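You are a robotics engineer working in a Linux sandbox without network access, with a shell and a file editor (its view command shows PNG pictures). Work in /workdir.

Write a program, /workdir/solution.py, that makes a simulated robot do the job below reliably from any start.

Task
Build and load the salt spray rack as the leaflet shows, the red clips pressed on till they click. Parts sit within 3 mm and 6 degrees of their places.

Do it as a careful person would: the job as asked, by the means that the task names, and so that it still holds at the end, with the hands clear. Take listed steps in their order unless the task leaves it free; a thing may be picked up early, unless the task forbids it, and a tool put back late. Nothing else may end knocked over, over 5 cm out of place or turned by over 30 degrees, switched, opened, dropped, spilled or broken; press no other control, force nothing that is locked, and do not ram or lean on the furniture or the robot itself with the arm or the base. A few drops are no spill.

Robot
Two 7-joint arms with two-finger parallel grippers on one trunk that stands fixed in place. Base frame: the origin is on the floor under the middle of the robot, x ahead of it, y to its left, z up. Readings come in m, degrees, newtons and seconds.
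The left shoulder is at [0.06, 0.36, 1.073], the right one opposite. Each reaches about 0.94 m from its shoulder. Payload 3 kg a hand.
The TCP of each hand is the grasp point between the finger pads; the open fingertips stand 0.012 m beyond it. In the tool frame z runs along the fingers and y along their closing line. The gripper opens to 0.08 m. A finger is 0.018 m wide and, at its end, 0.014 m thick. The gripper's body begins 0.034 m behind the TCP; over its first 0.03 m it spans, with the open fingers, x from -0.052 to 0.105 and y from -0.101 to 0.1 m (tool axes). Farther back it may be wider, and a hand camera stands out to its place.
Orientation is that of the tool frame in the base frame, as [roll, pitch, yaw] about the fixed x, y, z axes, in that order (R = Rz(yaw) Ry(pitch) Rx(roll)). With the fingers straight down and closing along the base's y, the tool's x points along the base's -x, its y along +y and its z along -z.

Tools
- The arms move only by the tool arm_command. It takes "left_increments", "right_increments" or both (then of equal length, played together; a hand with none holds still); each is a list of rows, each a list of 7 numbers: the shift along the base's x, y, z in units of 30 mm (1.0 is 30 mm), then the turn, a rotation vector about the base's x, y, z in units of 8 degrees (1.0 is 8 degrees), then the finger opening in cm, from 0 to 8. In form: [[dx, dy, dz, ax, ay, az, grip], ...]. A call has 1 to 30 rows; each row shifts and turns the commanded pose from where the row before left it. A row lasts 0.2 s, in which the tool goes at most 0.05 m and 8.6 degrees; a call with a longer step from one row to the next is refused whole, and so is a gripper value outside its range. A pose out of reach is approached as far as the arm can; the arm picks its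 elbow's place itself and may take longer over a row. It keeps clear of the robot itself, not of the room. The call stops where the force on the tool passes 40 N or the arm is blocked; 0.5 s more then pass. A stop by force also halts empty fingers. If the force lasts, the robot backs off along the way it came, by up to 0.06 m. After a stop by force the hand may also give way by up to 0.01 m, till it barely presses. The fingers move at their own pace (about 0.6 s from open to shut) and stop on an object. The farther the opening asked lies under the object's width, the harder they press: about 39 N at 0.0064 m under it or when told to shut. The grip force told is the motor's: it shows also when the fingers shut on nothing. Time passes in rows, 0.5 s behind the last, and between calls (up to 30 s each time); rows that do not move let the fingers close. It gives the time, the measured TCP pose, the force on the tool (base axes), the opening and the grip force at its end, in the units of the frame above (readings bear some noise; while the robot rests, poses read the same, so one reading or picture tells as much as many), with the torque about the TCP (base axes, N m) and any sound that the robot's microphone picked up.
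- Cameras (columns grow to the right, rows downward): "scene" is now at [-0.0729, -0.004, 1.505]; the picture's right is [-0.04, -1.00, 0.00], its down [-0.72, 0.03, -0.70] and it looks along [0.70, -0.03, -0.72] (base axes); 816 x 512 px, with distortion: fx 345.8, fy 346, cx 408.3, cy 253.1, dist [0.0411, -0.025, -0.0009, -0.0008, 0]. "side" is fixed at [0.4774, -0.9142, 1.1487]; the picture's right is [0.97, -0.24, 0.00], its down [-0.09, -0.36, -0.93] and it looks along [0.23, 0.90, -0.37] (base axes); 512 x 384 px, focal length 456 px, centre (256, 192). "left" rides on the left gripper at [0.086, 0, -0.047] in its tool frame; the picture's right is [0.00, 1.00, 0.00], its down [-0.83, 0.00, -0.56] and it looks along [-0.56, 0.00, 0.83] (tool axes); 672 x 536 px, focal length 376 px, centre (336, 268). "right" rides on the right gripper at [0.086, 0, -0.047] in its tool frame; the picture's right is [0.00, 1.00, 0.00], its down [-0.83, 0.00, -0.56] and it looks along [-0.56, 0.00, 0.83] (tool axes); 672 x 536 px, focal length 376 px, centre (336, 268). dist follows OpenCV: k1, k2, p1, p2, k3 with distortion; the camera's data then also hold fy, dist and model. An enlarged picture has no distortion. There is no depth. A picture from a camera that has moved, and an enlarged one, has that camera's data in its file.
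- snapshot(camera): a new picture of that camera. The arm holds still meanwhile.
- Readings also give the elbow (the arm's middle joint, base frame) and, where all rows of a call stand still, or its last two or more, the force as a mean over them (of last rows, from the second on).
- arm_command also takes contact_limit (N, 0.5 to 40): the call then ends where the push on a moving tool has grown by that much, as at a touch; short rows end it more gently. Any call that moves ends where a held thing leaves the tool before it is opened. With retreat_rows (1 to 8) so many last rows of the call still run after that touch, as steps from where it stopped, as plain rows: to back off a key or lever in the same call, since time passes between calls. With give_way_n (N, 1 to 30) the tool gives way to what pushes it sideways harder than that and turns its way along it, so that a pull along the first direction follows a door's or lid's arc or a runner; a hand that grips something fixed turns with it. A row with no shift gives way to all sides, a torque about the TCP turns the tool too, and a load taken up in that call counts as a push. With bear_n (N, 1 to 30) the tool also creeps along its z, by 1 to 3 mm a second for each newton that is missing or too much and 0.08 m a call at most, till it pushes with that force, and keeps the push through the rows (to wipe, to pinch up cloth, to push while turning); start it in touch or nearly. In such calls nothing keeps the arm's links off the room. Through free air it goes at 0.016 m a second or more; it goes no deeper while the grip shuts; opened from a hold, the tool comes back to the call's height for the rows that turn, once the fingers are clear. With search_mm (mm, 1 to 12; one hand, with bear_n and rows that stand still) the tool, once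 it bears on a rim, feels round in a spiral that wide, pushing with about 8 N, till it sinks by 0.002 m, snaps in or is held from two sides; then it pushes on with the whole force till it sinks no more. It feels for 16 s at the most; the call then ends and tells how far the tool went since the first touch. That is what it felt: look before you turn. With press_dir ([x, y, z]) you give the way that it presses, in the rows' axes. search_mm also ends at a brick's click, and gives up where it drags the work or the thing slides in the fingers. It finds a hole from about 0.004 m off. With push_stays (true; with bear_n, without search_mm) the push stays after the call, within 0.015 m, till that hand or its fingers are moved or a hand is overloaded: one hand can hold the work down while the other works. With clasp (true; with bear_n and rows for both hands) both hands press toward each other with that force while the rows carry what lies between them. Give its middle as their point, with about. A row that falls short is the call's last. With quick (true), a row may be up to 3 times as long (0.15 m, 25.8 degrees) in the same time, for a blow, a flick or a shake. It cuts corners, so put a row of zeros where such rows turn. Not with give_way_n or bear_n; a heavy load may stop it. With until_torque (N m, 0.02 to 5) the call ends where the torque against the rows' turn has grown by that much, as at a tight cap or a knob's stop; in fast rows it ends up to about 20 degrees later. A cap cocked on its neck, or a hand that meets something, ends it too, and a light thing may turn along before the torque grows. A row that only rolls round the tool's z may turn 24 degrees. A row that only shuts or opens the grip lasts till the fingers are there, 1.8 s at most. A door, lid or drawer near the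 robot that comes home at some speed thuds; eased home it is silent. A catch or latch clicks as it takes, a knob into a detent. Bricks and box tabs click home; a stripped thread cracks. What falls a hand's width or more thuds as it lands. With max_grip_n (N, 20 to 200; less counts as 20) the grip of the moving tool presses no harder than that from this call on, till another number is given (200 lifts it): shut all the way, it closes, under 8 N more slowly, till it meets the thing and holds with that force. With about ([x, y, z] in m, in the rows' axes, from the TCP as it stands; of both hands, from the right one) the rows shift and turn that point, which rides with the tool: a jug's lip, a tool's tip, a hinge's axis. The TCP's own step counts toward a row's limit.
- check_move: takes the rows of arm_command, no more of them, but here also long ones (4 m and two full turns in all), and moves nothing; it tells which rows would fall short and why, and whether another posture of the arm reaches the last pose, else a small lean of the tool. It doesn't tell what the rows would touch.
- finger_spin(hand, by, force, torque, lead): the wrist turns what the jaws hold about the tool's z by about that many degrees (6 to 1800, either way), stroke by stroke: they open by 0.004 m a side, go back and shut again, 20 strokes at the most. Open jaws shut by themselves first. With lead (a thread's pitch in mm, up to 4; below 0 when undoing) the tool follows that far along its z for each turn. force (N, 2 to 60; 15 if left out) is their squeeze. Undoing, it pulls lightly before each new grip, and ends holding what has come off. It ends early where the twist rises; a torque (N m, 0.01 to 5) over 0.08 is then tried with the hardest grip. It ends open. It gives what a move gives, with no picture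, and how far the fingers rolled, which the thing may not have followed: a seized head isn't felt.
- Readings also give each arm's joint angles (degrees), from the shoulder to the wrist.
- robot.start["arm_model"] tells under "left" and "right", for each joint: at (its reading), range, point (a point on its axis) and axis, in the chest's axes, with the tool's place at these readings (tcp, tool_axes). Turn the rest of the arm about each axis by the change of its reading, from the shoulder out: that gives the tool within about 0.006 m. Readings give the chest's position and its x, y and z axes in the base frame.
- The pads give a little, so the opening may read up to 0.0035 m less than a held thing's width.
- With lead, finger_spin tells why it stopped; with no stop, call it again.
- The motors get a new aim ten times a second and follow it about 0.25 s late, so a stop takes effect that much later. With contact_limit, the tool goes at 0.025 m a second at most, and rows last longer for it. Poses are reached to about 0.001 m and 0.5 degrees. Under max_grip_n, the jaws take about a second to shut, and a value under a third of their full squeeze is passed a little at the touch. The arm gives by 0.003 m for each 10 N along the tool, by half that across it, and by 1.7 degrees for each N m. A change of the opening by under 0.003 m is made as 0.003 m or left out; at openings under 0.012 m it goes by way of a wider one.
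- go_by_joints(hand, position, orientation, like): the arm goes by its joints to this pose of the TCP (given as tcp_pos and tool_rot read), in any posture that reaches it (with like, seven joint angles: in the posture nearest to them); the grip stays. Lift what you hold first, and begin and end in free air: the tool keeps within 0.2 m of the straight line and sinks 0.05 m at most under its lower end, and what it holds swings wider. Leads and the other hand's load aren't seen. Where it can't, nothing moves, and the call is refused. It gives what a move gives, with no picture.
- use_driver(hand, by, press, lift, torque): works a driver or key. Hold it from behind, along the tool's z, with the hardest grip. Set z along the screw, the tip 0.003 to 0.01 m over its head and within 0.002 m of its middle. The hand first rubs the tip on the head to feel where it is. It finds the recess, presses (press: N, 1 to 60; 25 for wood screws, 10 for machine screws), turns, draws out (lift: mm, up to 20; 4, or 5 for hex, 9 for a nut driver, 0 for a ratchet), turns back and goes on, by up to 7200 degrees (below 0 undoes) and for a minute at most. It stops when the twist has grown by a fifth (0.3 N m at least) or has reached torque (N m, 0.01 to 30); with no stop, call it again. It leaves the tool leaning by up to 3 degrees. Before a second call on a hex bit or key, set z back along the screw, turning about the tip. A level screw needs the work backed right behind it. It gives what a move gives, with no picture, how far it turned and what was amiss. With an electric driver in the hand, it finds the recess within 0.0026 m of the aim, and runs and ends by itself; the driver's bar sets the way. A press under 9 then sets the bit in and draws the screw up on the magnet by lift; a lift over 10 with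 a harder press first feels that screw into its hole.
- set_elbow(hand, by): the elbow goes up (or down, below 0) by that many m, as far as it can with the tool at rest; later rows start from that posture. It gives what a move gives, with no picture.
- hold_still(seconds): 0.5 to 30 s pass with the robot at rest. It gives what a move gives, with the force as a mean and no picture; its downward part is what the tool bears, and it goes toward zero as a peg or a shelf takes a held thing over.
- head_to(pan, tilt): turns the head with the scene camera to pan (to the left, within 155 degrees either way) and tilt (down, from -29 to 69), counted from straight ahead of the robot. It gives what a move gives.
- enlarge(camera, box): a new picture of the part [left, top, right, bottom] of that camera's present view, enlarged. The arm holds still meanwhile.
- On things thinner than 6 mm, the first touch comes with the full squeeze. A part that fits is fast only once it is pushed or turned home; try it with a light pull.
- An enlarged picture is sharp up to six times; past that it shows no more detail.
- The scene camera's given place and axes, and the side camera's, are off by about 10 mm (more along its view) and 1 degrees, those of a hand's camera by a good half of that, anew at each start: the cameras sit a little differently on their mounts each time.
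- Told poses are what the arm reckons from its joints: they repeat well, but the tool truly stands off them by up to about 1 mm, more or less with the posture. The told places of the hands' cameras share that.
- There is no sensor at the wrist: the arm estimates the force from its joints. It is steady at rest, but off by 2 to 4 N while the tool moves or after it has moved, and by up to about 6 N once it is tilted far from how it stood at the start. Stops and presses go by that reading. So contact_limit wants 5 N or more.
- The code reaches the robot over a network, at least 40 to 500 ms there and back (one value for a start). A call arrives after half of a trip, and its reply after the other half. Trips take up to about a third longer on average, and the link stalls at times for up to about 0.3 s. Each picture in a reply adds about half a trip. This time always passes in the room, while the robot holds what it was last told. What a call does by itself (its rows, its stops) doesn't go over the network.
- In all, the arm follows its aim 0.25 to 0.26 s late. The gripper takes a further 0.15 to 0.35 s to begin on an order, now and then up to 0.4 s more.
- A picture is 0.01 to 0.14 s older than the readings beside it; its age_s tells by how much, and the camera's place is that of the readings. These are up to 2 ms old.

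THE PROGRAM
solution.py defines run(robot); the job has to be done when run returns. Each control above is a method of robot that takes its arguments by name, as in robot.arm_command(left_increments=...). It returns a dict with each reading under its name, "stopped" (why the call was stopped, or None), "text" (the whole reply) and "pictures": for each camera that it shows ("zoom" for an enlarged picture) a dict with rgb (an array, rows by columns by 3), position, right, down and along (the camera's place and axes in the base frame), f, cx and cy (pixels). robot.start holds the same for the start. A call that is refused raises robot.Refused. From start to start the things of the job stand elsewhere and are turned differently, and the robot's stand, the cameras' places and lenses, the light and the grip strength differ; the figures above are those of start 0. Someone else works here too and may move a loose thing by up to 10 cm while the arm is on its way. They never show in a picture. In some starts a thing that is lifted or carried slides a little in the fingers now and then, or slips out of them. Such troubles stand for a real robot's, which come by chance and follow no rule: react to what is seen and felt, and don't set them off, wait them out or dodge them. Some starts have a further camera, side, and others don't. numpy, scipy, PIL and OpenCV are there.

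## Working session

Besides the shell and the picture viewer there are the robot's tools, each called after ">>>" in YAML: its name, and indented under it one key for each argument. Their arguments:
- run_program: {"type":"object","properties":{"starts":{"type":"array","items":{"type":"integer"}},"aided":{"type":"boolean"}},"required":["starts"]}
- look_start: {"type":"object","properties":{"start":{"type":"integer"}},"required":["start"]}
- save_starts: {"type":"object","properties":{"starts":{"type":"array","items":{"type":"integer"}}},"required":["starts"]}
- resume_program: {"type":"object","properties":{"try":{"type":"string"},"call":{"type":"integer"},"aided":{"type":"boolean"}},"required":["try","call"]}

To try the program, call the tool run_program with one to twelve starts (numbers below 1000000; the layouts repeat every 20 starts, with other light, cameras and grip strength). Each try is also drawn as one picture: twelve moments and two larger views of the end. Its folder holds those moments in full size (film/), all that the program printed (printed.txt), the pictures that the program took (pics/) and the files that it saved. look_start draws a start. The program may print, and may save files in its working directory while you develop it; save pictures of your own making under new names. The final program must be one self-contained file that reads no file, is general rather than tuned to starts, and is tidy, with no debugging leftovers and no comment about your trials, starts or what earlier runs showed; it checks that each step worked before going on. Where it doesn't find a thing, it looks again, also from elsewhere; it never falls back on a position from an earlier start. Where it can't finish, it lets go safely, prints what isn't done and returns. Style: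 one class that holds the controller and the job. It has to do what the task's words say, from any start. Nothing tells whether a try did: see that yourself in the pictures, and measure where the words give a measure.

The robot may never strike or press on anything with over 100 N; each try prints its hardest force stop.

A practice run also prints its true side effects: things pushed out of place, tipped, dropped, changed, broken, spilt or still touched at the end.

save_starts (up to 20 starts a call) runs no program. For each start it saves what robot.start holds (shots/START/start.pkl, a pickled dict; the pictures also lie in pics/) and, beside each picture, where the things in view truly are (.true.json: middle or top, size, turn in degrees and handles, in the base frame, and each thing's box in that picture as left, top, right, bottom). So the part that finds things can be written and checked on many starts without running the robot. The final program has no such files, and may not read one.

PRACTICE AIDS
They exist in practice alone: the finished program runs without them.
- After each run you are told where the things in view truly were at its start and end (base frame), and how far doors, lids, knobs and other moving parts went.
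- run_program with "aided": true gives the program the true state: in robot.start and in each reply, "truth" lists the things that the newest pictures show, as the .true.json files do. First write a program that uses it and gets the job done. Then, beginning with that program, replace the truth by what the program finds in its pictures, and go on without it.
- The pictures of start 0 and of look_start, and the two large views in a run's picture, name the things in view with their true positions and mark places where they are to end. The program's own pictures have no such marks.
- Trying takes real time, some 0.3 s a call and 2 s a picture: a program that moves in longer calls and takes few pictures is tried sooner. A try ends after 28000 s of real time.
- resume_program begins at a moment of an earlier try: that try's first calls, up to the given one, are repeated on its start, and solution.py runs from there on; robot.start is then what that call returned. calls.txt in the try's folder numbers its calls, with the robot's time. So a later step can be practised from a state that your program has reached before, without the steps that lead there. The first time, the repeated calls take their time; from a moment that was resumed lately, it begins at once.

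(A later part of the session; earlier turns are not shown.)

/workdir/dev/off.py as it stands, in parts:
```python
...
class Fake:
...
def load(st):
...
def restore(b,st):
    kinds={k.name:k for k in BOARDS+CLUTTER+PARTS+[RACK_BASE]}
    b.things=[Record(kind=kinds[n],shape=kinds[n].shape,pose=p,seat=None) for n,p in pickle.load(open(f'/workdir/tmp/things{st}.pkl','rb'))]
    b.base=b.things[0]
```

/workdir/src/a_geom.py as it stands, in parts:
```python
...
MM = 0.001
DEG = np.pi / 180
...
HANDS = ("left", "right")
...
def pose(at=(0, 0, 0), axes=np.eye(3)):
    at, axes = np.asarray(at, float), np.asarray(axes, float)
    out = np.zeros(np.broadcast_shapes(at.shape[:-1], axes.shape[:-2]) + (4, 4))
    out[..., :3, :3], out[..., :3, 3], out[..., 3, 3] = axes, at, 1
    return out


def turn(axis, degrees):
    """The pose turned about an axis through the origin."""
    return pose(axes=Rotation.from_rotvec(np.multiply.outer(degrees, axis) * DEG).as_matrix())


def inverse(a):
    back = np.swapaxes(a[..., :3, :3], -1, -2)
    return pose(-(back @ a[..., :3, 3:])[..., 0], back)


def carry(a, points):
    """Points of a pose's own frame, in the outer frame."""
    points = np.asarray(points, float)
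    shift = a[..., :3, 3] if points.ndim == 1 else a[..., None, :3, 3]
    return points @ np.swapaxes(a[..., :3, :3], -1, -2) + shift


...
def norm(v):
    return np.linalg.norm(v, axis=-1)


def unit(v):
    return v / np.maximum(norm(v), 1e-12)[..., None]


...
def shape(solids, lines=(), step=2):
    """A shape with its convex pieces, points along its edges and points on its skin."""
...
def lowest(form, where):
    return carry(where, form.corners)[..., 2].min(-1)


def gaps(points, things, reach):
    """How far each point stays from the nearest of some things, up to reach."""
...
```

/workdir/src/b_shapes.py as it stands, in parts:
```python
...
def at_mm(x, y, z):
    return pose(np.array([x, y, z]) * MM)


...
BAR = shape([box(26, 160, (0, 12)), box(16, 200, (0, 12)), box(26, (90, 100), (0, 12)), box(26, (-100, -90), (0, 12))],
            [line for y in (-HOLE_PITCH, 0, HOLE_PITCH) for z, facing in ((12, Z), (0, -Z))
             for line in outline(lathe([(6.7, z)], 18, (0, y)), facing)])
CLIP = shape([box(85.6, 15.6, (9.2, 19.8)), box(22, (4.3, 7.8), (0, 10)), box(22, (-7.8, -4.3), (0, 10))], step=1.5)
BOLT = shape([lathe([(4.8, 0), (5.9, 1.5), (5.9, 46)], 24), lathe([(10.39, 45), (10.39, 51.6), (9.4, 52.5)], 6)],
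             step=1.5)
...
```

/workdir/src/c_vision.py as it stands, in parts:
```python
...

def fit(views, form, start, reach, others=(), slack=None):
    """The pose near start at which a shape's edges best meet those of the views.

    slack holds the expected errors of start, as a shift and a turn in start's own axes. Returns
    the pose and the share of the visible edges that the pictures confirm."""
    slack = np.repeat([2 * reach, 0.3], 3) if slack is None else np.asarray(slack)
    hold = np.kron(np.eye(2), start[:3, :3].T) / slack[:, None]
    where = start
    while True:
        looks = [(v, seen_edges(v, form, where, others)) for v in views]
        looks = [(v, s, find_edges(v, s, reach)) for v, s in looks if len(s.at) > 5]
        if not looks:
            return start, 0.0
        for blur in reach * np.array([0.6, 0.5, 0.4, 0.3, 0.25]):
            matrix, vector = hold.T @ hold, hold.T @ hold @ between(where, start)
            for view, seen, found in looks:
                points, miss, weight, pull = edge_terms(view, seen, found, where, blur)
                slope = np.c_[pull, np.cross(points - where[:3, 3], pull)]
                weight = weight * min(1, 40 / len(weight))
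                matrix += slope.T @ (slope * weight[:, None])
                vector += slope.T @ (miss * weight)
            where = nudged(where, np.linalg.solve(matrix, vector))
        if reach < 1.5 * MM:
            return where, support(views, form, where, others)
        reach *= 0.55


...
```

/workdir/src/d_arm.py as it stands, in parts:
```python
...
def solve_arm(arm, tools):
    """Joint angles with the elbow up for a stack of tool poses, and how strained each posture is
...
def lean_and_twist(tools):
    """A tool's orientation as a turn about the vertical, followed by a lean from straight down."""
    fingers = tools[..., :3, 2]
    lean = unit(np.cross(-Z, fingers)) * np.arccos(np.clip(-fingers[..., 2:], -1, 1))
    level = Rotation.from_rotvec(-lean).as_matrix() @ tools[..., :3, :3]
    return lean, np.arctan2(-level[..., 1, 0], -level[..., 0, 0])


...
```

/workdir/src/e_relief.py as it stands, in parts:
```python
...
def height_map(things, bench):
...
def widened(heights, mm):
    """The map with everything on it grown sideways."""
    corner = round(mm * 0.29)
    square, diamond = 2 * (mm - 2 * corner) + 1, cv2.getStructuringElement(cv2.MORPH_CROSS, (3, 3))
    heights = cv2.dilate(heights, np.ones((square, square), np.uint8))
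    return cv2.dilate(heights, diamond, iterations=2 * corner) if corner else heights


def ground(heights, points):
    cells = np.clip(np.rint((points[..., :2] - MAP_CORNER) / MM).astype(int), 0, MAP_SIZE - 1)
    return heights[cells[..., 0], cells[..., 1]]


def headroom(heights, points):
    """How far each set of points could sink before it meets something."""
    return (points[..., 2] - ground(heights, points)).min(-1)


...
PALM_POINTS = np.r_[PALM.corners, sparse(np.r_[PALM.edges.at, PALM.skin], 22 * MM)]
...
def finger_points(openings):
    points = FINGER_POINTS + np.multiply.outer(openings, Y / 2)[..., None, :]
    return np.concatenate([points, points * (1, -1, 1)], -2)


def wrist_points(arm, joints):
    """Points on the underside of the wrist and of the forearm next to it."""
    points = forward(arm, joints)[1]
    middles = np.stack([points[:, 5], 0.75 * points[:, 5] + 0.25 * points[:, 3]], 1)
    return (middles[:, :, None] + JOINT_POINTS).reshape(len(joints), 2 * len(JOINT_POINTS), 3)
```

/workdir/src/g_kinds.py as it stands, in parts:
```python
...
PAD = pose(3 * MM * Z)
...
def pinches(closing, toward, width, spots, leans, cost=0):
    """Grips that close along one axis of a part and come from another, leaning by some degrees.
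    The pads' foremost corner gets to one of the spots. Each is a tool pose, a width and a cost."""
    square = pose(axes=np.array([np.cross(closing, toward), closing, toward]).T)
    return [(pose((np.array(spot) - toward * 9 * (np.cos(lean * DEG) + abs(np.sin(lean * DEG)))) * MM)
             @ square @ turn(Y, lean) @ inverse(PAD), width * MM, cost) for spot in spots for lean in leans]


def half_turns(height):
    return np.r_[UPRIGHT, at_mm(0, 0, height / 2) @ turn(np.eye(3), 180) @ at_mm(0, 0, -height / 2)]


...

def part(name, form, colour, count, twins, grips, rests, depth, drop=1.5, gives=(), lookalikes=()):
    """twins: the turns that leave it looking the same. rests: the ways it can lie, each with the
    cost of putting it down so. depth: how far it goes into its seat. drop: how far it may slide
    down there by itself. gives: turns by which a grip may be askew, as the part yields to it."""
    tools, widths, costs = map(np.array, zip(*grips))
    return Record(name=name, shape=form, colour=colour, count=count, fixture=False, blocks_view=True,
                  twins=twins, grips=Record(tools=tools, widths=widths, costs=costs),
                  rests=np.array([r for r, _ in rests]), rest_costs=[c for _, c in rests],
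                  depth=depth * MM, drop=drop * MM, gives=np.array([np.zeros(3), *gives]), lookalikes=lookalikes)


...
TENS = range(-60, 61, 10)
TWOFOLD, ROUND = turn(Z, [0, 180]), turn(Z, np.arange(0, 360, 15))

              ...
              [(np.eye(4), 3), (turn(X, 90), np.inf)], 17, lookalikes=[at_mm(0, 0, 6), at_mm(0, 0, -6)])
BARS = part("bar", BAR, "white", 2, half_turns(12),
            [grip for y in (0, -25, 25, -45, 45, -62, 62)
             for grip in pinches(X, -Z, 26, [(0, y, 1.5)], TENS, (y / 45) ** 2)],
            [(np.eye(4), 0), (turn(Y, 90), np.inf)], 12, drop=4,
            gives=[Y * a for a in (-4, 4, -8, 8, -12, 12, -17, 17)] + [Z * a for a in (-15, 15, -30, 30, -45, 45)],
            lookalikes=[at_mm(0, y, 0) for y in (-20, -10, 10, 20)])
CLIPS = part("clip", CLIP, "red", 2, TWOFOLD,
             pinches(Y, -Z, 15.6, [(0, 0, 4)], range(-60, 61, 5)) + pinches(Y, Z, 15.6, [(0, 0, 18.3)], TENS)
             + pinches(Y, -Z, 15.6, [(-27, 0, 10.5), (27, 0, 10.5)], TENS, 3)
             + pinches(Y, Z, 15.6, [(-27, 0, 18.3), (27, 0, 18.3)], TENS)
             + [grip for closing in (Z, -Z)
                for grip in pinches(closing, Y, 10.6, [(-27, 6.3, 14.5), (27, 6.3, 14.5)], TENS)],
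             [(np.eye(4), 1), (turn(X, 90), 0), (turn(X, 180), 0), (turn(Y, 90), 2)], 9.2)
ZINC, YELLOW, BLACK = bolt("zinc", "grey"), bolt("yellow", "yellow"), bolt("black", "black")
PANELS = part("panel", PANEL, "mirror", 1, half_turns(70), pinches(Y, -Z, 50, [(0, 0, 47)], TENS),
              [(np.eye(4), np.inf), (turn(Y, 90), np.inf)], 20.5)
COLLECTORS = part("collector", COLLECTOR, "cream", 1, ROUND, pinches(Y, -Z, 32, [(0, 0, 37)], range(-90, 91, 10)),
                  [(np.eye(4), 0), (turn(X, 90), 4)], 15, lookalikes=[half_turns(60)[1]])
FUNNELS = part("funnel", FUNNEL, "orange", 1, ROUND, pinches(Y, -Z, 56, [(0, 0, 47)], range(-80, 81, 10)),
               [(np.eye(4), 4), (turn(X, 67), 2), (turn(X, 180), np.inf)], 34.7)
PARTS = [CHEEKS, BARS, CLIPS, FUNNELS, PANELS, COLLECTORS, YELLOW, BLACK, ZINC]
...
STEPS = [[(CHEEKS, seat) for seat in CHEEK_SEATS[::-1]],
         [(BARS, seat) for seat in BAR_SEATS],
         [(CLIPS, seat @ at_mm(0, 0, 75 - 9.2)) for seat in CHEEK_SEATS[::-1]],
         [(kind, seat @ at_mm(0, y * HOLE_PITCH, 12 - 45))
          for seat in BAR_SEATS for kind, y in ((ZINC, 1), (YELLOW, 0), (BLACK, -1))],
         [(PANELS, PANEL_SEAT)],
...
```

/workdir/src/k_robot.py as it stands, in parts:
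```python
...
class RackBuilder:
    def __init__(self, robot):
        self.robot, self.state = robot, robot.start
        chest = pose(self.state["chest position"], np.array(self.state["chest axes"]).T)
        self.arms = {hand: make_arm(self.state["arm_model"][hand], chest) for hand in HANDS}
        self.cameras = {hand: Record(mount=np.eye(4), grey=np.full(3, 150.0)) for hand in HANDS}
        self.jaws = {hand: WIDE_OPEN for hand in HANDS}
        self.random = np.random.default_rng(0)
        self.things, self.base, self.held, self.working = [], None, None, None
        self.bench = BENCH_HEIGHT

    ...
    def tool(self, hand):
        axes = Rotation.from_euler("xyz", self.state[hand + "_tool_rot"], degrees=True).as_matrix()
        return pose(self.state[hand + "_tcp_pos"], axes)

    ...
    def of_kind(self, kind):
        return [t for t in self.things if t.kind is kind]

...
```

View /workdir/tmp/a.png

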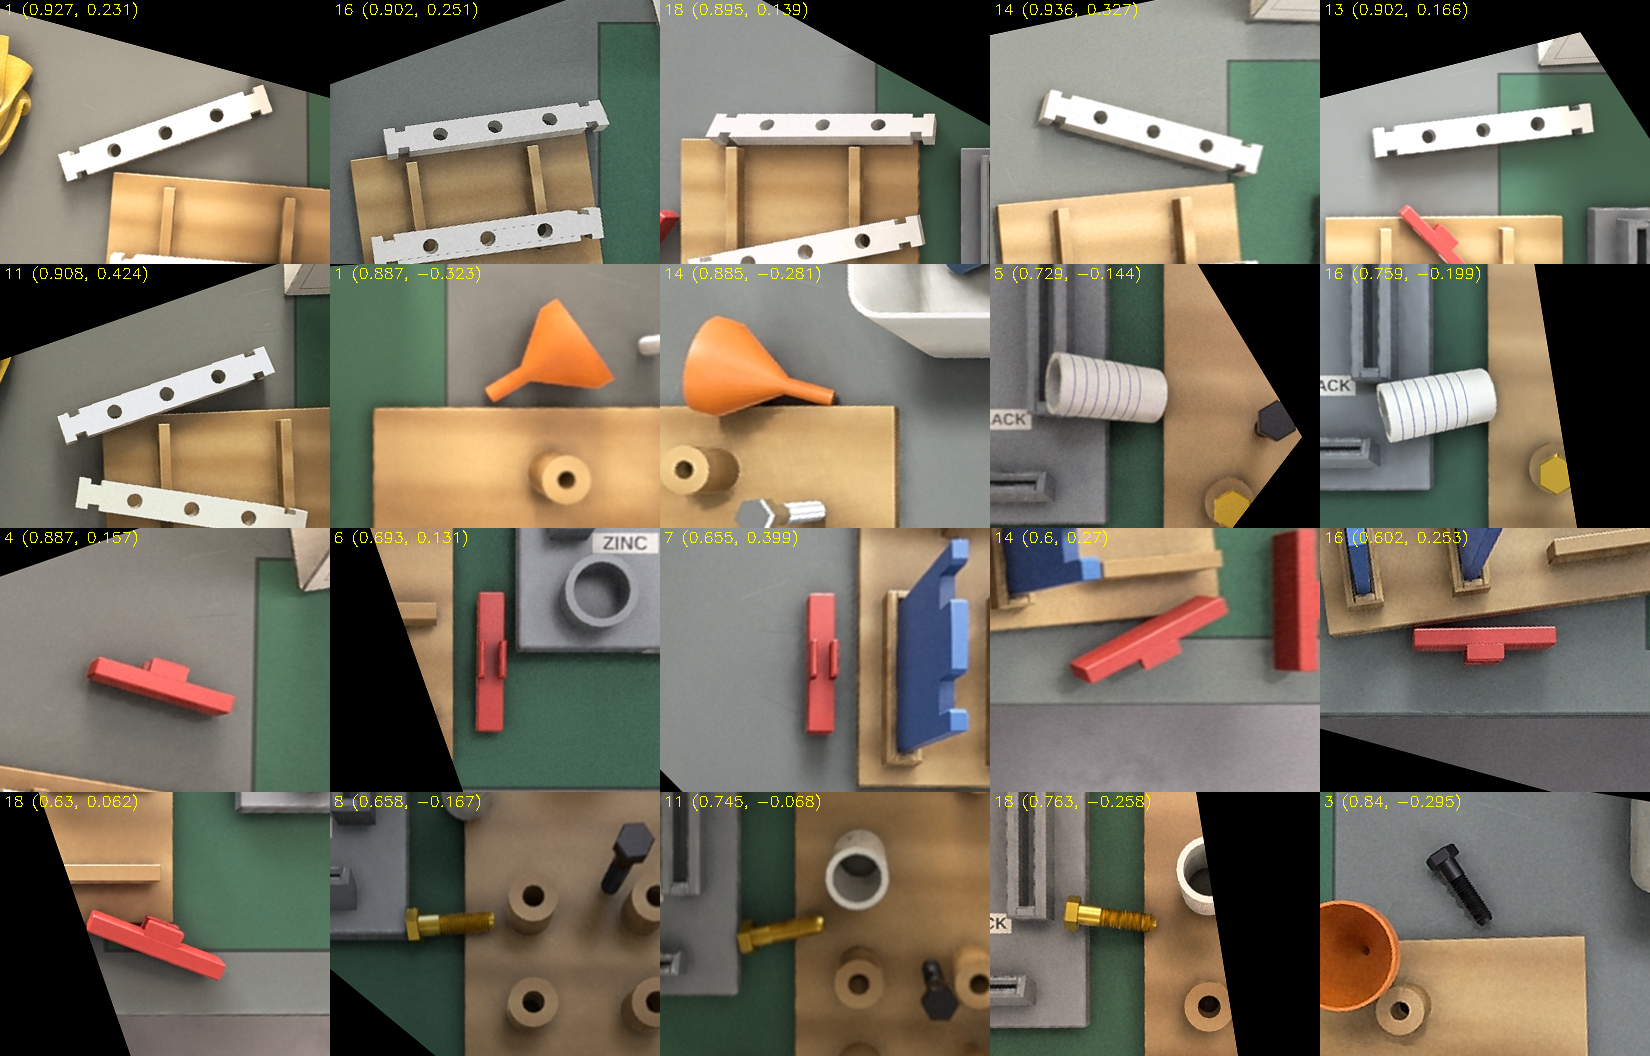

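```bash
cd /workdir && python - <<'E'
import re
p='src/a_geom.py'; s=open(p).read()
s=s.replace('''def turn(axis, degrees):
    """The pose turned about an axis through the origin."""
    return pose(axes=Rotation.from_rotvec(np.multiply.outer(degrees, axis) * DEG).as_matrix())
''','''def turn(axis, degrees):
    """The pose turned about an axis through the origin."""
    spin = np.asarray(axis) * np.asarray(degrees)[..., None] * DEG
    return pose(axes=Rotation.from_rotvec(spin.reshape(-1, 3)).as_matrix().reshape(*spin.shape, 3))
''')
open(p,'w').write(s)

p='src/c_vision.py'; s=open(p).read()
s=s.replace('''def fit(views, form, start, reach, others=(), slack=None):
    """The pose near start at which a shape's edges best meet those of the views.

    slack holds the expected errors of start, as a shift and a turn in start's own axes. Returns
    the pose and the share of the visible edges that the pictures confirm."""
    slack = np.repeat([2 * reach, 0.3], 3) if slack is None else np.asarray(slack)
    hold = np.kron(np.eye(2), start[:3, :3].T) / slack[:, None]
''','''def fit(views, form, start, reach, others=(), slack=None, about=None):
    """The pose near start at which a shape's edges best meet those of the views.

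    slack holds the expected errors of start, as a shift and a turn in the frame about, or in its
    own. Returns the pose and the share of the visible edges that the pictures confirm."""
    slack = np.repeat([2 * reach, 0.3], 3) if slack is None else np.asarray(slack)
    about, lever = start if about is None else about, np.eye(6)
    lever[:3, 3:] = np.cross(np.eye(3), start[:3, 3] - about[:3, 3])
    hold = np.kron(np.eye(2), about[:3, :3].T) @ lever / slack[:, None]
''')
open(p,'w').write(s)

p='src/g_kinds.py'; s=open(p).read()
a=s.index('def part(name'); b=s.index("TENS = ")
s=s[:a]+'''def part(name, form, colour, count, twins, grips, rests, depth, drop=1.5, squeeze=200, gives=((0, 0),), lookalikes=()):
    """twins: the turns that leave it looking the same. rests: the ways it can lie, each with the
    cost of putting it down so. depth: how far it goes into its seat. drop: how far it may slide
    down there by itself. squeeze: the hardest grip it takes. gives: by how many degrees a grip
    may be rolled and swung, as the part yields to it."""
    tools, widths, costs = map(np.array, zip(*grips))
    return Record(name=name, shape=form, colour=colour, count=count, fixture=False, blocks_view=True,
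                  twins=twins, grips=Record(tools=tools, widths=widths, costs=costs),
                  rests=np.array([r for r, _ in rests]), rest_costs=[c for _, c in rests],
                  depth=depth * MM, drop=drop * MM, squeeze=squeeze, gives=np.array(gives), lookalikes=lookalikes)


def bolt(finish, colour):
    on_shank = [grip for x, y, _ in np.swapaxes(turn(Z, range(0, 60, 10))[:, :3, :3], 1, 2)
                for grip in pinches(y, x, 11.8, [4.5 * x + 29 * Z], range(-60, 61, 10), 2)]
    return part(finish + " bolt", BOLT, colour, 2, turn(Z, np.arange(0, 360, 60)),
                pinches(Y, -Z, 18, [(0, 0, 42)], range(-50, 51, 5)) + on_shank,
                [(np.eye(4), 3), (turn(X, 86), 1), (turn(X, 180), np.inf)], 45, drop=30)


'''+s[b:]
a=s.index('BARS = part'); b=s.index("ZINC, YELLOW")
s=s[:a]+'''BARS = part("bar", BAR, "white", 2, half_turns(12),
            [grip for y in (0, -25, 25, -45, 45, -65, 65)
             for grip in pinches(X, -Z, 26, [(0, y, 1.5)], range(-50, 51, 10), (y / 45) ** 2)],
            [(np.eye(4), 0), (turn(Y, 90), np.inf)], 12, drop=5, gives=YIELDS,
            lookalikes=[at_mm(0, y, 0) for y in (-20, -10, 10, 20)])
CLIPS = part("clip", CLIP, "red", 2, TWOFOLD,
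             pinches(Y, -Z, 15.6, [(0, 0, 4)], range(-60, 61, 5))
             + pinches(Y, -Z, 15.6, [(-8, 0, 4), (8, 0, 4)], (-45, -40, 40, 45), 0.5)
             + pinches(Y, -Z, 15.6, [(-27, 0, 10.5), (27, 0, 10.5)], TENS, 5)
             + pinches(Y, Z, 15.6, [(x, 0, 18.3) for x in (-27, 0, 27)], TENS)
             + pinches(Y, Z, 15.6, [(0, 0, 12), (0, 0, 7)], (-20, 0, 20), 2)
             + [grip for closing in (Z, -Z) for y, cost in ((6.3, 0), (1, 2))
                for grip in pinches(closing, Y, 10.6, [(-27, y, 14.5), (27, y, 14.5)], TENS, cost)],
             [(np.eye(4), 1), (turn(X, 90), 0), (turn(X, 180), 0), (turn(Y, 90), 2)], 9.2, gives=YIELDS)
'''+s[b:]
s=s.replace("TWOFOLD, ROUND =","YIELDS = list(product((0, -4, 4, -8, 8, -12, 12), (0, -15, 15, -30, 30, -45, 45)))\nTWOFOLD, ROUND =")
s=s.replace("(turn(Y, 90), np.inf)], 20.5)","(turn(Y, 90), np.inf)], 20.5, squeeze=20)")
s=s.replace("(turn(X, 90), 4)], 15, lookalikes","(turn(X, 90), 4)], 15, squeeze=20, lookalikes")
s=s.replace("(turn(X, 180), np.inf)], 34.7)","(turn(X, 180), np.inf)], 34.7, squeeze=20)")
open(p,'w').write(s)
E
cat > src/h_plan.py <<'E'


# ---------------------------------------------------------------------------------------------
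# Planning: which hand and which grip take a part from where it lies to its seat
# ---------------------------------------------------------------------------------------------

WIDE_OPEN = 0.08
REGRIP_COST = 6


def make_room(things, bench):
    heights = height_map(things, bench)
    return Record(tight=widened(heights, 2), loose=widened(heights, 7), wide=widened(heights, 22))


def ways(kind, grips, gives, up):
    """The tool poses and costs, by twin, give and grip, of all ways to put a hand on a part."""
    square = kind.twins[:, None, None] @ grips.tools
    pads, (roll, swing) = pose((square @ PAD)[..., :3, 3]), gives.T[:, :, None]
    tools = pads @ turn(up, swing) @ turn(unit(np.cross(square[..., :3, 1], up)), roll) @ inverse(pads) @ square
    costs = grips.costs + (roll / 5) ** 2 + np.where(swing != 0, 6 + np.abs(swing) / 4, 0)
    return tools, np.broadcast_to(costs, tools.shape[:3])


def lift_needed(room, tools, openings):
    """How much higher the hand has to be to keep clear of things, and to keep well clear."""
    fingers, palm = carry(tools, finger_points(openings)), carry(tools, PALM_POINTS)
    return (np.maximum(0.7 * MM - headroom(room.tight, fingers), 4 * MM - headroom(room.loose, palm)),
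            np.maximum(-headroom(room.loose, fingers), 10 * MM - headroom(room.wide, palm)))


def least_openings(form, axes, tools, widths):
    """How wide the fingers must open to come straight down over a part (infinite if they cannot)."""
    alone, openings = pose((0.8, 0, 0), axes), np.full(len(tools), np.inf)
    room = make_room([Record(shape=form, pose=alone)], -1)
    for extra in np.array([8, 12, 17, 24, 32, 44]) * MM:
        left = np.flatnonzero(np.isinf(openings) & (widths + extra <= WIDE_OPEN))
        left = left[lift_needed(room, alone @ tools[left], widths[left] + extra - 1.5 * MM)[0] <= 0]
        openings[left] = widths[left] + extra
    return openings


def rate(arm, room, kind, grips, gives, places, lift):
    """All ways in which a hand has the room and the reach to hold a part at one of some places,
    if need be staying higher by up to lift. The places differ by a shift and a turn about z."""
    tools, costs = ways(kind, grips, gives, places[0][2, :3])
    lean = np.arccos(np.clip(-(places[0] @ tools)[..., 2, 2], -1, 1)) / DEG
    twin, give, grip = np.nonzero(lean < 68)
    tools, costs = tools[twin, give, grip], (costs + (lean / 35) ** 2)[twin, give, grip]
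    place, way = np.nonzero(norm(carry(places[:, None] @ tools, -0.207 * Z) - arm.points[0]) < 0.81)
    openings, near = np.full(len(tools), np.inf), np.unique(way)
    openings[near] = least_openings(kind.shape, places[0][:3, :3], tools[near], grips.widths[grip[near]])
    place, way = (a[np.isfinite(openings[way])] for a in (place, way))
    needed, wanted = lift_needed(room, places[place] @ tools[way], openings[way])
    place, way, needed, wanted = (a[needed <= lift] for a in (place, way, needed.clip(0), wanted))
    at, cost = pose(np.outer(needed, Z)) @ places[place] @ tools[way], costs[way]
    if len(way):
        joints, strain = solve_arm(arm, at)
        spare = headroom(room.wide, wrist_points(arm, joints))
        cost = cost + strain + 2 * needed / lift + 1.5 * (wanted > needed + 2 * MM) \
            + np.where(spare > 5 * MM, 2 * np.exp(-spare.clip(0) / 0.02), np.inf)
    return Record(cost=cost, tool=at, place=place, twin=twin[way], give=gives[give[way]], grip=grip[way],
                  opening=openings[way], lift=needed)


def cheapest(options, extra=0):
    """The best one of some rated ways, or None."""
    costs = options.cost + extra
    if np.isfinite(costs).any():
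        return Record(**{**{key: values[costs.argmin()] for key, values in vars(options).items()}, "cost": costs.min()})
    return None


def least_by(groups, count, costs):
    least = np.full(count, np.inf)
    np.minimum.at(least, groups, costs)
    return least


def rate_taking(arm, room, thing):
    """The ways to take a part. One that swings the part round needs room for that."""
    kind = thing.kind
    options = rate(arm, room, kind, kind.grips, kind.gives, thing.pose[None], 5 * MM)
    for i in np.flatnonzero(np.isfinite(options.cost) & (options.give[:, 1] != 0)):
        pivot = pose((options.tool[i] @ PAD)[:3, 3])
        swept = pivot @ turn(Z, options.give[i, 1] * np.linspace(0.25, 1, 4)) @ inverse(pivot) @ thing.pose
        points = carry(swept, kind.shape.skin[:150])
        blocked = ground(room.tight, points) - points[..., 2]
        options.cost[i] += 60 * (blocked > 1.5 * MM).mean(1).max() + (np.inf if blocked.max() > 15 * MM else 0)
    return options


def rate_seating(arm, room, kind, grips, seat):
    return rate(arm, room, kind, grips, kind.gives[kind.gives[:, 1] == 0], seat[None], kind.drop)


def rate_parking(arm, room, kind, grips, lot):
    return rate(arm, room, kind, grips, kind.gives[:1], lot.places, 0.5 * MM)


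def parking_lots(kind, room, base):
    """Free places on the mat in front of the base to put a part down, in groups that lie alike."""
    form, lots = kind.shape, []
    spots = np.array(list(product((-175, -150, -130), range(-175, 176, 35), [0]))) * MM
    yaws = np.arange(0, 360, 30)
    for rest, cost in zip(kind.rests, kind.rest_costs):
        lying = rest @ pose(-(form.low + form.high) / 2)
        lying[2, 3] -= lowest(form, lying)
        alike = (np.abs((lying @ kind.twins)[:, 2, :3] - lying[2, :3]).max(1) < 0.01).sum()
        places = pose(spots) @ turn(Z, yaws[yaws < 360 / alike])[:, None] @ lying
        points = carry(places, form.edges.at[::5])
        free = (ground(room.wide, carry(base, points)).max(-1) < base[2, 3] + MM) & (points[..., 0].min(-1) > -0.2)
        chosen = [row[ok][np.unique(np.linspace(0, ok.sum() - 1, 6).astype(int))]
                  for row, ok in zip(places, free) if ok.any()]
        if chosen and np.isfinite(cost):
            lots.append(Record(places=base @ np.concatenate(chosen), cost=cost + REGRIP_COST))
    return lots


def onward_costs(arms, room, kind, seat, lots):
    """For each hand and grip, what it costs to get a part to its seat from there, by way of some
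    lots if need be; without a seat, to one of the lots. Notes the same for the lots' places."""
    count, onward = len(kind.grips.costs), {}
    for hand in HANDS:
        onward[hand] = np.full(count, np.inf)
        if seat is not None:
            options = rate_seating(arms[hand], room, kind, kind.grips, seat)
            onward[hand] = least_by(options.grip, count, options.cost)
    holds = [(lot, hand, rate_parking(arms[hand], room, kind, kind.grips, lot)) for lot in lots for hand in HANDS]
    for lot in lots:
        lot.onward = np.full(len(lot.places), lot.cost if seat is None else np.inf)
    for _ in range(4):
        for lot, hand, hold in holds:
            lot.onward = np.minimum(lot.onward, lot.cost + least_by(hold.place, len(lot.places), hold.cost + onward[hand][hold.grip]))
        for lot, hand, hold in holds:
            onward[hand] = np.minimum(onward[hand], least_by(hold.grip, count, hold.cost + lot.onward[hold.place]))
    return onward


def plan_taking(arms, others, base, thing, seat):
    """The hand and the grip with which to start a part toward its seat, or None."""
    room = make_room(others, base[2, 3])
    taking = {hand: rate_taking(arms[hand], room, thing) for hand in HANDS}
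    for relay in (False, True):
        onward = onward_costs(arms, room, thing.kind, seat, parking_lots(thing.kind, room, base) if relay else [])
        moves = [Record(hand=hand, thing=thing, **vars(best)) for hand in HANDS
                 if (best := cheapest(taking[hand], onward[hand][taking[hand].grip]))]
        move = min(moves, key=lambda m: m.cost, default=None)
        if move and move.cost < 2 * REGRIP_COST:
            break
    return move


def plan_putting(arms, others, base, held, seat):
    """Where and how to put down a held part: in its seat, or at a place on its way there. Or None."""
    room, kind, arm = make_room(others, base[2, 3]), held.thing.kind, arms[held.hand]
    grip = Record(tools=inverse(held.pose)[None], widths=np.array([held.width]), costs=np.zeros(1))
    moves = []
    if seat is not None and (best := cheapest(rate_seating(arm, room, kind, grip, seat))):
        moves.append(Record(seated=True, goal=seat, **vars(best)))
    if not moves or moves[0].cost > 2 * REGRIP_COST:
        lots = parking_lots(kind, room, base)
        onward_costs(arms, room, kind, seat, lots)
        for lot in lots:
            options = rate_parking(arm, room, kind, grip, lot)
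            if best := cheapest(options, np.minimum(lot.onward, 99 + lot.cost)[options.place]):
                moves.append(Record(seated=False, goal=lot.places[best.place], **vars(best)))
    return min(moves, key=lambda m: m.cost, default=None)
E
sed -i '/^WIDE_OPEN = 0.08$/d' src/k_robot.py
cat > dev/p1.py <<'E'
from off import *
def light(st):
    d=pickle.load(open(f'/workdir/shots/{st}/start.pkl','rb'))
    b=RackBuilder(Fake(d)); restore(b,st); b.bench=b.base.pose[2,3]
    return b
def desc(p):
    return 'c%.0f l%.0f%s%s'%(p.cost,norm(lean_and_twist(p.tool)[0])/DEG,' give%s'%p.give if p.give.any() else '',' lift%.0f'%(p.lift*1000) if p.lift>0.001 else '')
def move(b,things,seat):
    t0=time.process_time(); txt=''; odd=False
    W=None if seat is None else b.base.pose@seat
    for n in range(5):
        plans=[plan_taking(b.arms,[o for o in b.things if o is not t],b.base.pose,t,W) for t in things]
        plans=[p for p in plans if p]
        if not plans: txt+=' NO PLAN %s'%[np.round(t.pose[:3,3],3) for t in things]; odd=True; t=things[0] if things else None; break
        p=min(plans,key=lambda p:p.cost); t=p.thing; things=[t]; k=t.kind
        txt+=' %s %s up%.1f %s'%(p.hand[0],np.round(t.pose[:2,3],2),t.pose[2,2],desc(p)); odd|=p.cost>6
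        tw=t.pose@k.twins[p.twin]
        inhand=inverse(pose(Z*p.lift)@tw@k.grips.tools[p.grip])@tw
        held=Record(hand=p.hand,thing=t,pose=inhand,width=k.grips.widths[p.grip])
        q=plan_putting(b.arms,[o for o in b.things if o is not t],b.base.pose,held,W)
        if not q: txt+=' NO PUT'; odd=True; break
        txt+=' -> %s %s;'%('seat' if q.seated else 'park%s up%.1f'%(np.round(q.goal[:2,3],2),q.goal[2,2]),desc(q))
        t.pose=q.goal
        if q.seated or seat is None: break
    if t and seat is not None: t.pose=W; t.seat=seat
    if odd and t: print('  %-7s'%t.kind.name[:7],txt,'(%.0fs)'%(time.process_time()-t0),flush=True)
if __name__=='__main__':
  for st in map(int,sys.argv[1:]):
    b=light(st); print('start',st); T0=time.process_time()
    for t in b.things:
        if not t.kind.fixture and gaps(carry(t.pose,t.shape.skin),[b.base],0.01).min()<0.004: move(b,[t],None)
    for step in STEPS:
        for kind,seat in step: move(b,[t for t in b.of_kind(kind) if t.seat is None],seat)
E
sed -i 's/Record(mount=np.eye(4), grey/Record(pose=np.eye(4), grey/' src/k_robot.py
cd dev; (OMP_NUM_THREADS=1 timeout 560 python p1.py 0 1 4 5 6 > ../tmp/o1.txt 2>&1 &  OMP_NUM_THREADS=1 timeout 560 python p1.py 11 14 16 18 > ../tmp/o2.txt 2>&1; wait); cat ../tmp/o1.txt ../tmp/o2.txt
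```

```text
start 0
  clip     l [0.65 0.13] up-0.0 c23 l2 -> park[ 0.58 -0.05] up-0.0 c23 l0; r [ 0.58 -0.05] up-0.0 c17 l40 -> park[ 0.56 -0.01] up0.0 c16 l50; l [ 0.56 -0.01] up0.0 c4 l45 -> seat c2 l45; (17s)
  clip     l [0.89 0.22] up-0.0 c23 l40 -> park[0.62 0.05] up-0.0 c16 l50; r [0.62 0.05] up-0.0 c4 l50 -> seat c2 l40; (7s)
  zinc bo  r [ 0.63 -0.43] up0.1 c13 l44 -> seat c5 l40 lift30; (2s)
start 1
  bar      r [0.8  0.18] up1.0 c15 l41 give[8 0] -> seat c2 l40; (2s)
  bar      NO PLAN [array([0.927, 0.231, 0.74 ])] (1s)
  clip     l [ 0.63 -0.  ] up0.0 c18 l50 -> park[ 0.64 -0.04] up0.0 c14 l40; r [ 0.64 -0.04] up0.0 c4 l50 -> seat c2 l40; (12s)
  clip     l [0.66 0.35] up-0.0 c18 l40 give[-4  0] -> park[ 0.65 -0.16] up0.0 c16 l50; l [ 0.65 -0.16] up0.0 c4 l50 -> seat c2 l40; (8s)
  funnel   NO PLAN [array([ 0.887, -0.323,  0.745])] (1s)
start 4
  clip     l [0.59 0.  ] up0.0 c19 l40 -> park[0.61 0.03] up0.0 c16 l50; r [0.61 0.03] up0.0 c4 l50 -> seat c2 l40; (11s)
  clip     l [0.89 0.16] up0.0 c34 l40 give[-4 30] -> park[ 0.56 -0.21] up-0.0 c16 l50; r [ 0.56 -0.21] up-0.0 c4 l55 -> seat c1 l35; (8s)
start 5
  collect  r [ 0.73 -0.14] up0.6 c7 l33 -> park[ 0.59 -0.03] up1.0 c6 l20; (1s)
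  clip     l [0.54 0.01] up-0.0 c18 l50 lift1 -> park[0.57 0.06] up0.0 c14 l40; r [0.57 0.06] up0.0 c4 l55 -> seat c1 l35; (11s)
  clip     l [0.69 0.4 ] up0.0 c25 l2 -> park[0.6  0.08] up-0.0 c25 l0; r [0.6  0.08] up-0.0 c19 l40 give[-4  0] -> park[0.57 0.03] up0.0 c16 l50; r [0.57 0.03] up0.0 c4 l50 -> seat c2 l40; (13s)
start 6
  bar      l [0.81 0.27] up1.0 c7 l30 -> seat c5 l31 give[-8  0]; (2s)
  clip     r [0.69 0.13] up-1.0 c21 l50 give[-4  0] lift4 -> park[0.62 0.03] up0.0 c14 l40; r [0.62 0.03] up0.0 c4 l50 -> seat c2 l40; (12s)
  clip     l [0.74 0.41] up0.0 c20 l30 lift4 -> park[0.62 0.03] up0.0 c16 l60; r [0.62 0.03] up0.0 c5 l50 -> seat c2 l40; (8s)
start 11
  yellow   r [ 0.75 -0.07] up-0.2 c13 l10 -> park[0.66 0.11] up0.1 c7 l4; (3s)
  bar      l [0.91 0.42] up1.0 c22 l28 give[ 0 45] -> seat c1 l30; (1s)
  clip     r [0.62 0.24] up-1.0 c17 l40 -> park[0.6  0.21] up0.0 c15 l50; l [0.6  0.21] up0.0 c4 l45 -> seat c2 l45; (6s)
  zinc bo  r [ 0.75 -0.3 ] up1.0 c10 l1 -> park[0.61 0.03] up1.0 c10 l0; l [0.61 0.03] up1.0 c1 l15 -> seat c0 l15 lift4; (4s)
  zinc bo  r [ 0.67 -0.28] up0.1 c12 l36 lift3 -> seat c4 l50 lift29; (1s)
  yellow   r [0.66 0.11] up0.1 c9 l36 -> seat c4 l50 lift29; (0s)
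start 14
  bar      l [0.94 0.33] up1.0 c29 l30 give[  0 -45] lift4 -> seat c1 l30; (1s)
  clip     r [0.64 0.17] up0.0 c17 l40 -> park[0.61 0.12] up0.0 c15 l50; l [0.61 0.12] up0.0 c4 l45 -> seat c2 l45; (12s)
  clip     l [0.6  0.27] up0.2 c18 l46 -> park[0.61 0.12] up0.0 c14 l40; l [0.61 0.12] up0.0 c4 l45 -> seat c2 l45; (8s)
  zinc bo  r [ 0.68 -0.31] up1.0 c10 l1 -> park[0.62 0.12] up1.0 c10 l0; l [0.62 0.12] up1.0 c1 l15 -> seat c1 l15 lift14; (5s)
  zinc bo  r [ 0.82 -0.27] up1.0 c6 l26 lift4 -> seat c2 l25 lift11; (0s)
  funnel   NO PLAN [array([ 0.885, -0.281,  0.746])] (1s)
start 16
  collect  r [ 0.76 -0.2 ] up0.5 c9 l24 lift2 -> park[0.66 0.09] up1.0 c8 l40; (2s)
  cheek    r [0.7  0.27] up1.0 c8 l40 -> seat c2 l40; (1s)
  bar      l [0.81 0.26] up1.0 c11 l30 -> seat c6 l31 give[8 0]; (2s)
  bar      l [0.9  0.25] up0.9 c35 l41 give[-12  30] lift1 -> seat c2 l40; (1s)
  clip     l [ 0.63 -0.14] up-0.0 c21 l40 give[-4  0] -> park[ 0.64 -0.04] up-0.0 c17 l50; r [ 0.64 -0.04] up-0.0 c5 l50 -> seat c2 l40; (11s)
  clip     l [0.6  0.25] up-0.0 c22 l40 give[4 0] -> park[ 0.62 -0.16] up0.0 c16 l50; r [ 0.62 -0.16] up0.0 c4 l50 -> seat c2 l40; (8s)
start 18
  yellow   r [ 0.76 -0.26] up0.2 c11 l8 -> park[ 0.59 -0.08] up0.1 c7 l16; (3s)
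  bar      r [0.79 0.15] up1.0 c23 l33 give[ 12 -15] -> seat c2 l30; (2s)
  bar      NO PLAN [array([0.895, 0.139, 0.746])] (1s)
  clip     l [0.63 0.06] up-0.2 c18 l45 give[4 0] -> park[ 0.61 -0.21] up0.0 c14 l40; r [ 0.61 -0.21] up0.0 c4 l50 -> seat c2 l40; (11s)
  clip     l [0.8  0.32] up-0.0 c20 l30 lift2 -> park[ 0.66 -0.18] up0.0 c16 l60; r [ 0.66 -0.18] up0.0 c4 l50 -> seat c2 l40; (7s)
  yellow   l [ 0.59 -0.08] up0.1 c10 l37 lift1 -> seat c4 l50 lift29; (0s)
```

```bash
cd /workdir/dev && sed -i 's/45, drop=30)/45, drop=34)/' ../src/g_kinds.py && cat > p2.py <<'E'
from p1 import *
def diag(st,name,xy,hand):
    b=light(st); t=min([t for t in b.things if t.kind.name==name],key=lambda t:norm(t.pose[:2,3]-xy)); k=t.kind
    others=[o for o in b.things if o is not t and o.kind.name not in('cheek',) and not (name=='bar' and o.kind.name=='bar')]
    room=make_room(others,b.bench); arm=b.arms[hand]
    print(st,name,'pose\n',np.round(t.pose,3),'shoulder',arm.points[0])
    tools,costs=ways(k,k.grips,k.gives,t.pose[2,:3])
    lean=np.arccos(np.clip(-(t.pose@tools)[...,2,2],-1,1))/DEG
    tw,gi,gr=np.nonzero(lean<68); T=tools[tw,gi,gr]
    print(' lean ok',len(T))
    j,s=solve_arm(arm,t.pose@T); ok=np.isfinite(s); print(' reach ok',ok.sum())
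    tw,gi,gr,T,s,j=tw[ok],gi[ok],gr[ok],T[ok],s[ok],j[ok]
    op=least_openings(k.shape,t.pose[:3,:3],T,k.grips.widths[gr]); ok=np.isfinite(op); print(' own ok',ok.sum())
    tw,gi,gr,T,s,op,j=tw[ok],gi[ok],gr[ok],T[ok],s[ok],op[ok],j[ok]
    nd,_=lift_needed(room,t.pose@T,op)
    spare=headroom(room.wide, wrist_points(arm, j))
    for i in np.argsort(nd)[:14]: print('  need %.1f op %.0f give %s grip at %s lean %.0f strain %.1f spare %.0f'%(nd[i]*1000,op[i]*1000,k.gives[gi[i]],np.round((T[i]@PAD)[:3,3]*1000),lean[tw[i],gi[i],gr[i]],s[i],spare[i]*1000))
    o=rate_taking(arm,room,t); print(' finite',np.isfinite(o.cost).sum(),len(o.cost),np.sort(o.cost)[:5])
if __name__=='__main__':
    diag(1,'funnel',(0.887,-0.32),'right'); diag(14,'funnel',(0.887,-0.32),'right'); diag(1,'bar',(0.927,0.23),'left'); diag(18,'bar',(0.895,0.139),'left')
E
OMP_NUM_THREADS=1 python p2.py
```

```text
1 funnel pose
 [[ 0.823 -0.187  0.536  0.887]
 [ 0.567  0.315 -0.761 -0.323]
 [-0.027  0.93   0.366  0.745]
 [ 0.     0.     0.     1.   ]] shoulder [ 0.06   -0.3601  1.0731]
 lean ok 168
 reach ok 10
 own ok 2
  need 53.0 op 80 give [0 0] grip at [ 0. -0. 57.] lean 30 strain 0.5 spare 55
  need 53.0 op 80 give [0 0] grip at [ 0. -0. 57.] lean 30 strain 0.5 spare 55
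 finite 0 0 []
14 funnel pose
 [[-0.955 -0.163  0.249  0.885]
 [ 0.293 -0.354  0.888 -0.281]
 [-0.057  0.921  0.386  0.746]
 [ 0.     0.     0.     1.   ]] shoulder [ 0.06   -0.3599  1.073 ]
 lean ok 196
 reach ok 18
 own ok 2
  need 24.0 op 73 give [0 0] grip at [-0.  0. 57.] lean 22 strain 0.6 spare 59
  need 26.5 op 73 give [0 0] grip at [-0. -0. 59.] lean 17 strain 3.5 spare 73
 finite 0 0 []
1 bar pose
 [[-0.946  0.32  -0.049  0.927]
 [-0.319 -0.948 -0.02   0.231]
 [-0.053 -0.003  0.999  0.74 ]
 [ 0.     0.     0.     1.   ]] shoulder [0.06   0.3599 1.0731]
 lean ok 7546
 reach ok 350
 own ok 258
  need 6.1 op 70 give [ 4 45] grip at [ -0. -25.  14.] lean 31 strain 1.0 spare 76
  need 7.2 op 58 give [ 8 30] grip at [ 0.  0. 14.] lean 32 strain 4.2 spare 75
  need 7.3 op 70 give [  8 -45] grip at [ -0. -65.  14.] lean 32 strain 3.4 spare 103
  need 8.4 op 43 give [ 0 15] grip at [ -0. -65.  14.] lean 30 strain 2.6 spare 123
  need 8.4 op 43 give [ 0 15] grip at [ -0. -65.  14.] lean 30 strain 3.4 spare 123
  need 8.4 op 43 give [ 0 15] grip at [  0. -45.  14.] lean 40 strain 2.8 spare 102
  need 8.6 op 50 give [ 0 30] grip at [ -0. -45.  14.] lean 30 strain 1.3 spare 91
  need 8.9 op 50 give [-4 30] grip at [ -0. -45.  14.] lean 30 strain 2.5 spare 97
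  need 9.1 op 50 give [ 0 30] grip at [ -0. -45.  14.] lean 40 strain 2.5 spare 76
  need 9.1 op 70 give [ 0 45] grip at [ -0. -45.  14.] lean 30 strain 0.5 spare 81
  need 9.1 op 58 give [ 0 30] grip at [ -0. -25.  14.] lean 30 strain 3.2 spare 90
  need 9.2 op 58 give [12 30] grip at [-0.  0. 14.] lean 33 strain 2.6 spare 68
  need 9.4 op 38 give [-8  0] grip at [  0. -65.  14.] lean 32 strain 2.8 spare 124
  need 9.6 op 50 give [ 0 30] grip at [ -0. -65.  13.] lean 20 strain 3.4 spare 111
 finite 0 52 [inf inf inf inf inf]
18 bar pose
 [[ 0.918 -0.001  0.397  0.895]
 [ 0.001  1.    -0.001  0.139]
 [-0.397  0.002  0.918  0.746]
 [ 0.     0.     0.     1.   ]] shoulder [0.0602 0.36   1.0731]
 lean ok 7546
 reach ok 36
 own ok 10
  need 7.0 op 70 give [-12  45] grip at [ 0. 65. 14.] lean 51 strain 1.6 spare 82
  need 8.0 op 70 give [-8 45] grip at [ 0. 65. 14.] lean 52 strain 2.3 spare 82
  need 11.5 op 70 give [-4 45] grip at [ 0. 65. 14.] lean 53 strain 3.2 spare 81
  need 30.4 op 70 give [12 45] grip at [ 0. 45. 14.] lean 41 strain 2.7 spare 91
  need 34.1 op 70 give [12 45] grip at [-0. 25. 14.] lean 41 strain 3.6 spare 88
  need 38.7 op 70 give [12 45] grip at [ 0. 65. 14.] lean 41 strain 2.2 spare 93
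  need 39.3 op 70 give [ 8 45] grip at [ 0. 65. 14.] lean 42 strain 3.9 spare 93
  need 58.0 op 70 give [12 45] grip at [-0. 65. 14.] lean 51 strain 1.5 spare 82
  need 58.1 op 70 give [ 4 45] grip at [-0. 65. 14.] lean 53 strain 2.5 spare 81
  need 58.2 op 70 give [ 8 45] grip at [-0. 65. 14.] lean 52 strain 1.9 spare 82
 finite 0 8 [inf inf inf inf inf]
```

```bash
cd /workdir/dev && python - <<'E'
p='../src/g_kinds.py'; s=open(p).read()
s=s.replace("for y in (0, -25, 25, -45, 45, -65, 65)","for y in (0, -25, 25, -45, 45, -68, 68, -94, 94)")
s=s.replace("range(-50, 51, 10), (y / 45) ** 2)","range(-50, 51, 10), (y / 45) ** 2 + 8 * (abs(y) > 80))")
s=s.replace("range(-90, 91, 10))","range(-130, 131, 10))").replace("range(-80, 81, 10))","range(-130, 131, 10))")
open(p,'w').write(s)
E
(OMP_NUM_THREADS=1 timeout 560 python p1.py 1 2 3 7 8 9 > ../tmp/o1.txt 2>&1 &  OMP_NUM_THREADS=1 timeout 560 python p1.py 14 10 12 13 15 17 19 > ../tmp/o2.txt 2>&1; wait); cat ../tmp/o1.txt ../tmp/o2.txt | grep -v "^  clip .* seat c[12] l[0-9]*; ("
```

```text
start 1
  bar      r [0.8  0.18] up1.0 c18 l42 give[12  0] lift2 -> seat c2 l40; (3s)
  bar      NO PLAN [array([0.927, 0.231, 0.74 ])] (1s)
  funnel   r [ 0.89 -0.32] up0.4 c16 l25 lift5 -> park[ 0.66 -0.22] up0.4 c11 l23; l [ 0.66 -0.22] up0.4 c2 l27 -> seat c1 l40; (3s)
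start 2
  bar      l [0.81 0.25] up1.0 c13 l30 -> seat c7 l31 give[-8  0]; (3s)
  yellow   l [ 0.66 -0.2 ] up0.0 c15 l29 -> seat c8 l60 lift33; (2s)
start 3
  bar      l [0.87 0.35] up1.0 c6 l18 give[-8  0] -> seat c0 l20; (1s)
  black b  NO PLAN [array([ 0.84 , -0.295,  0.747])] (2s)
start 7
  bar      l [0.86 0.33] up1.0 c8 l12 give[4 0] lift2 -> seat c2 l10; (1s)
start 8
  yellow   NO PLAN [array([ 0.658, -0.167,  0.756])] (2s)
  bar      l [0.88 0.22] up1.0 c7 l14 give[8 0] lift4 -> seat c0 l10; (1s)
  yellow   NO PLAN [array([ 0.658, -0.167,  0.756])] (2s)
start 9
  bar      l [0.78 0.23] up1.0 c13 l30 -> seat c7 l31 give[8 0]; (3s)
  bar      l [0.89 0.24] up-0.9 c10 l39 give[4 0] -> seat c2 l40; (1s)
start 14
  bar      NO PLAN [array([0.936, 0.327, 0.74 ])] (1s)
  zinc bo  r [ 0.68 -0.31] up1.0 c10 l1 -> park[0.62 0.12] up1.0 c10 l0; l [0.62 0.12] up1.0 c1 l15 -> seat c1 l15 lift14; (5s)
  zinc bo  r [ 0.82 -0.27] up1.0 c6 l26 lift4 -> seat c2 l25 lift11; (0s)
  funnel   NO PLAN [array([ 0.885, -0.281,  0.746])] (1s)
start 10
start 12
  bar      l [0.88 0.22] up1.0 c7 l14 give[8 0] lift4 -> seat c1 l11 give[-4  0]; (1s)
  zinc bo  l [ 0.56 -0.24] up0.1 c12 l36 -> seat c7 l50 lift33; (2s)
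start 13
  bar      l [0.9  0.17] up1.0 c21 l30 give[-4 15] lift2 -> seat c1 l30; (1s)
  black b  NO PLAN [array([ 0.786, -0.432,  0.746])] (2s)
start 15
start 17
  black b  r [ 0.92 -0.24] up1.0 c7 l40 -> seat c2 l40 lift14; (0s)
start 19
  bar      l [0.82 0.35] up0.9 c22 l23 give[12 15] lift2 -> seat c0 l20; (1s)
```

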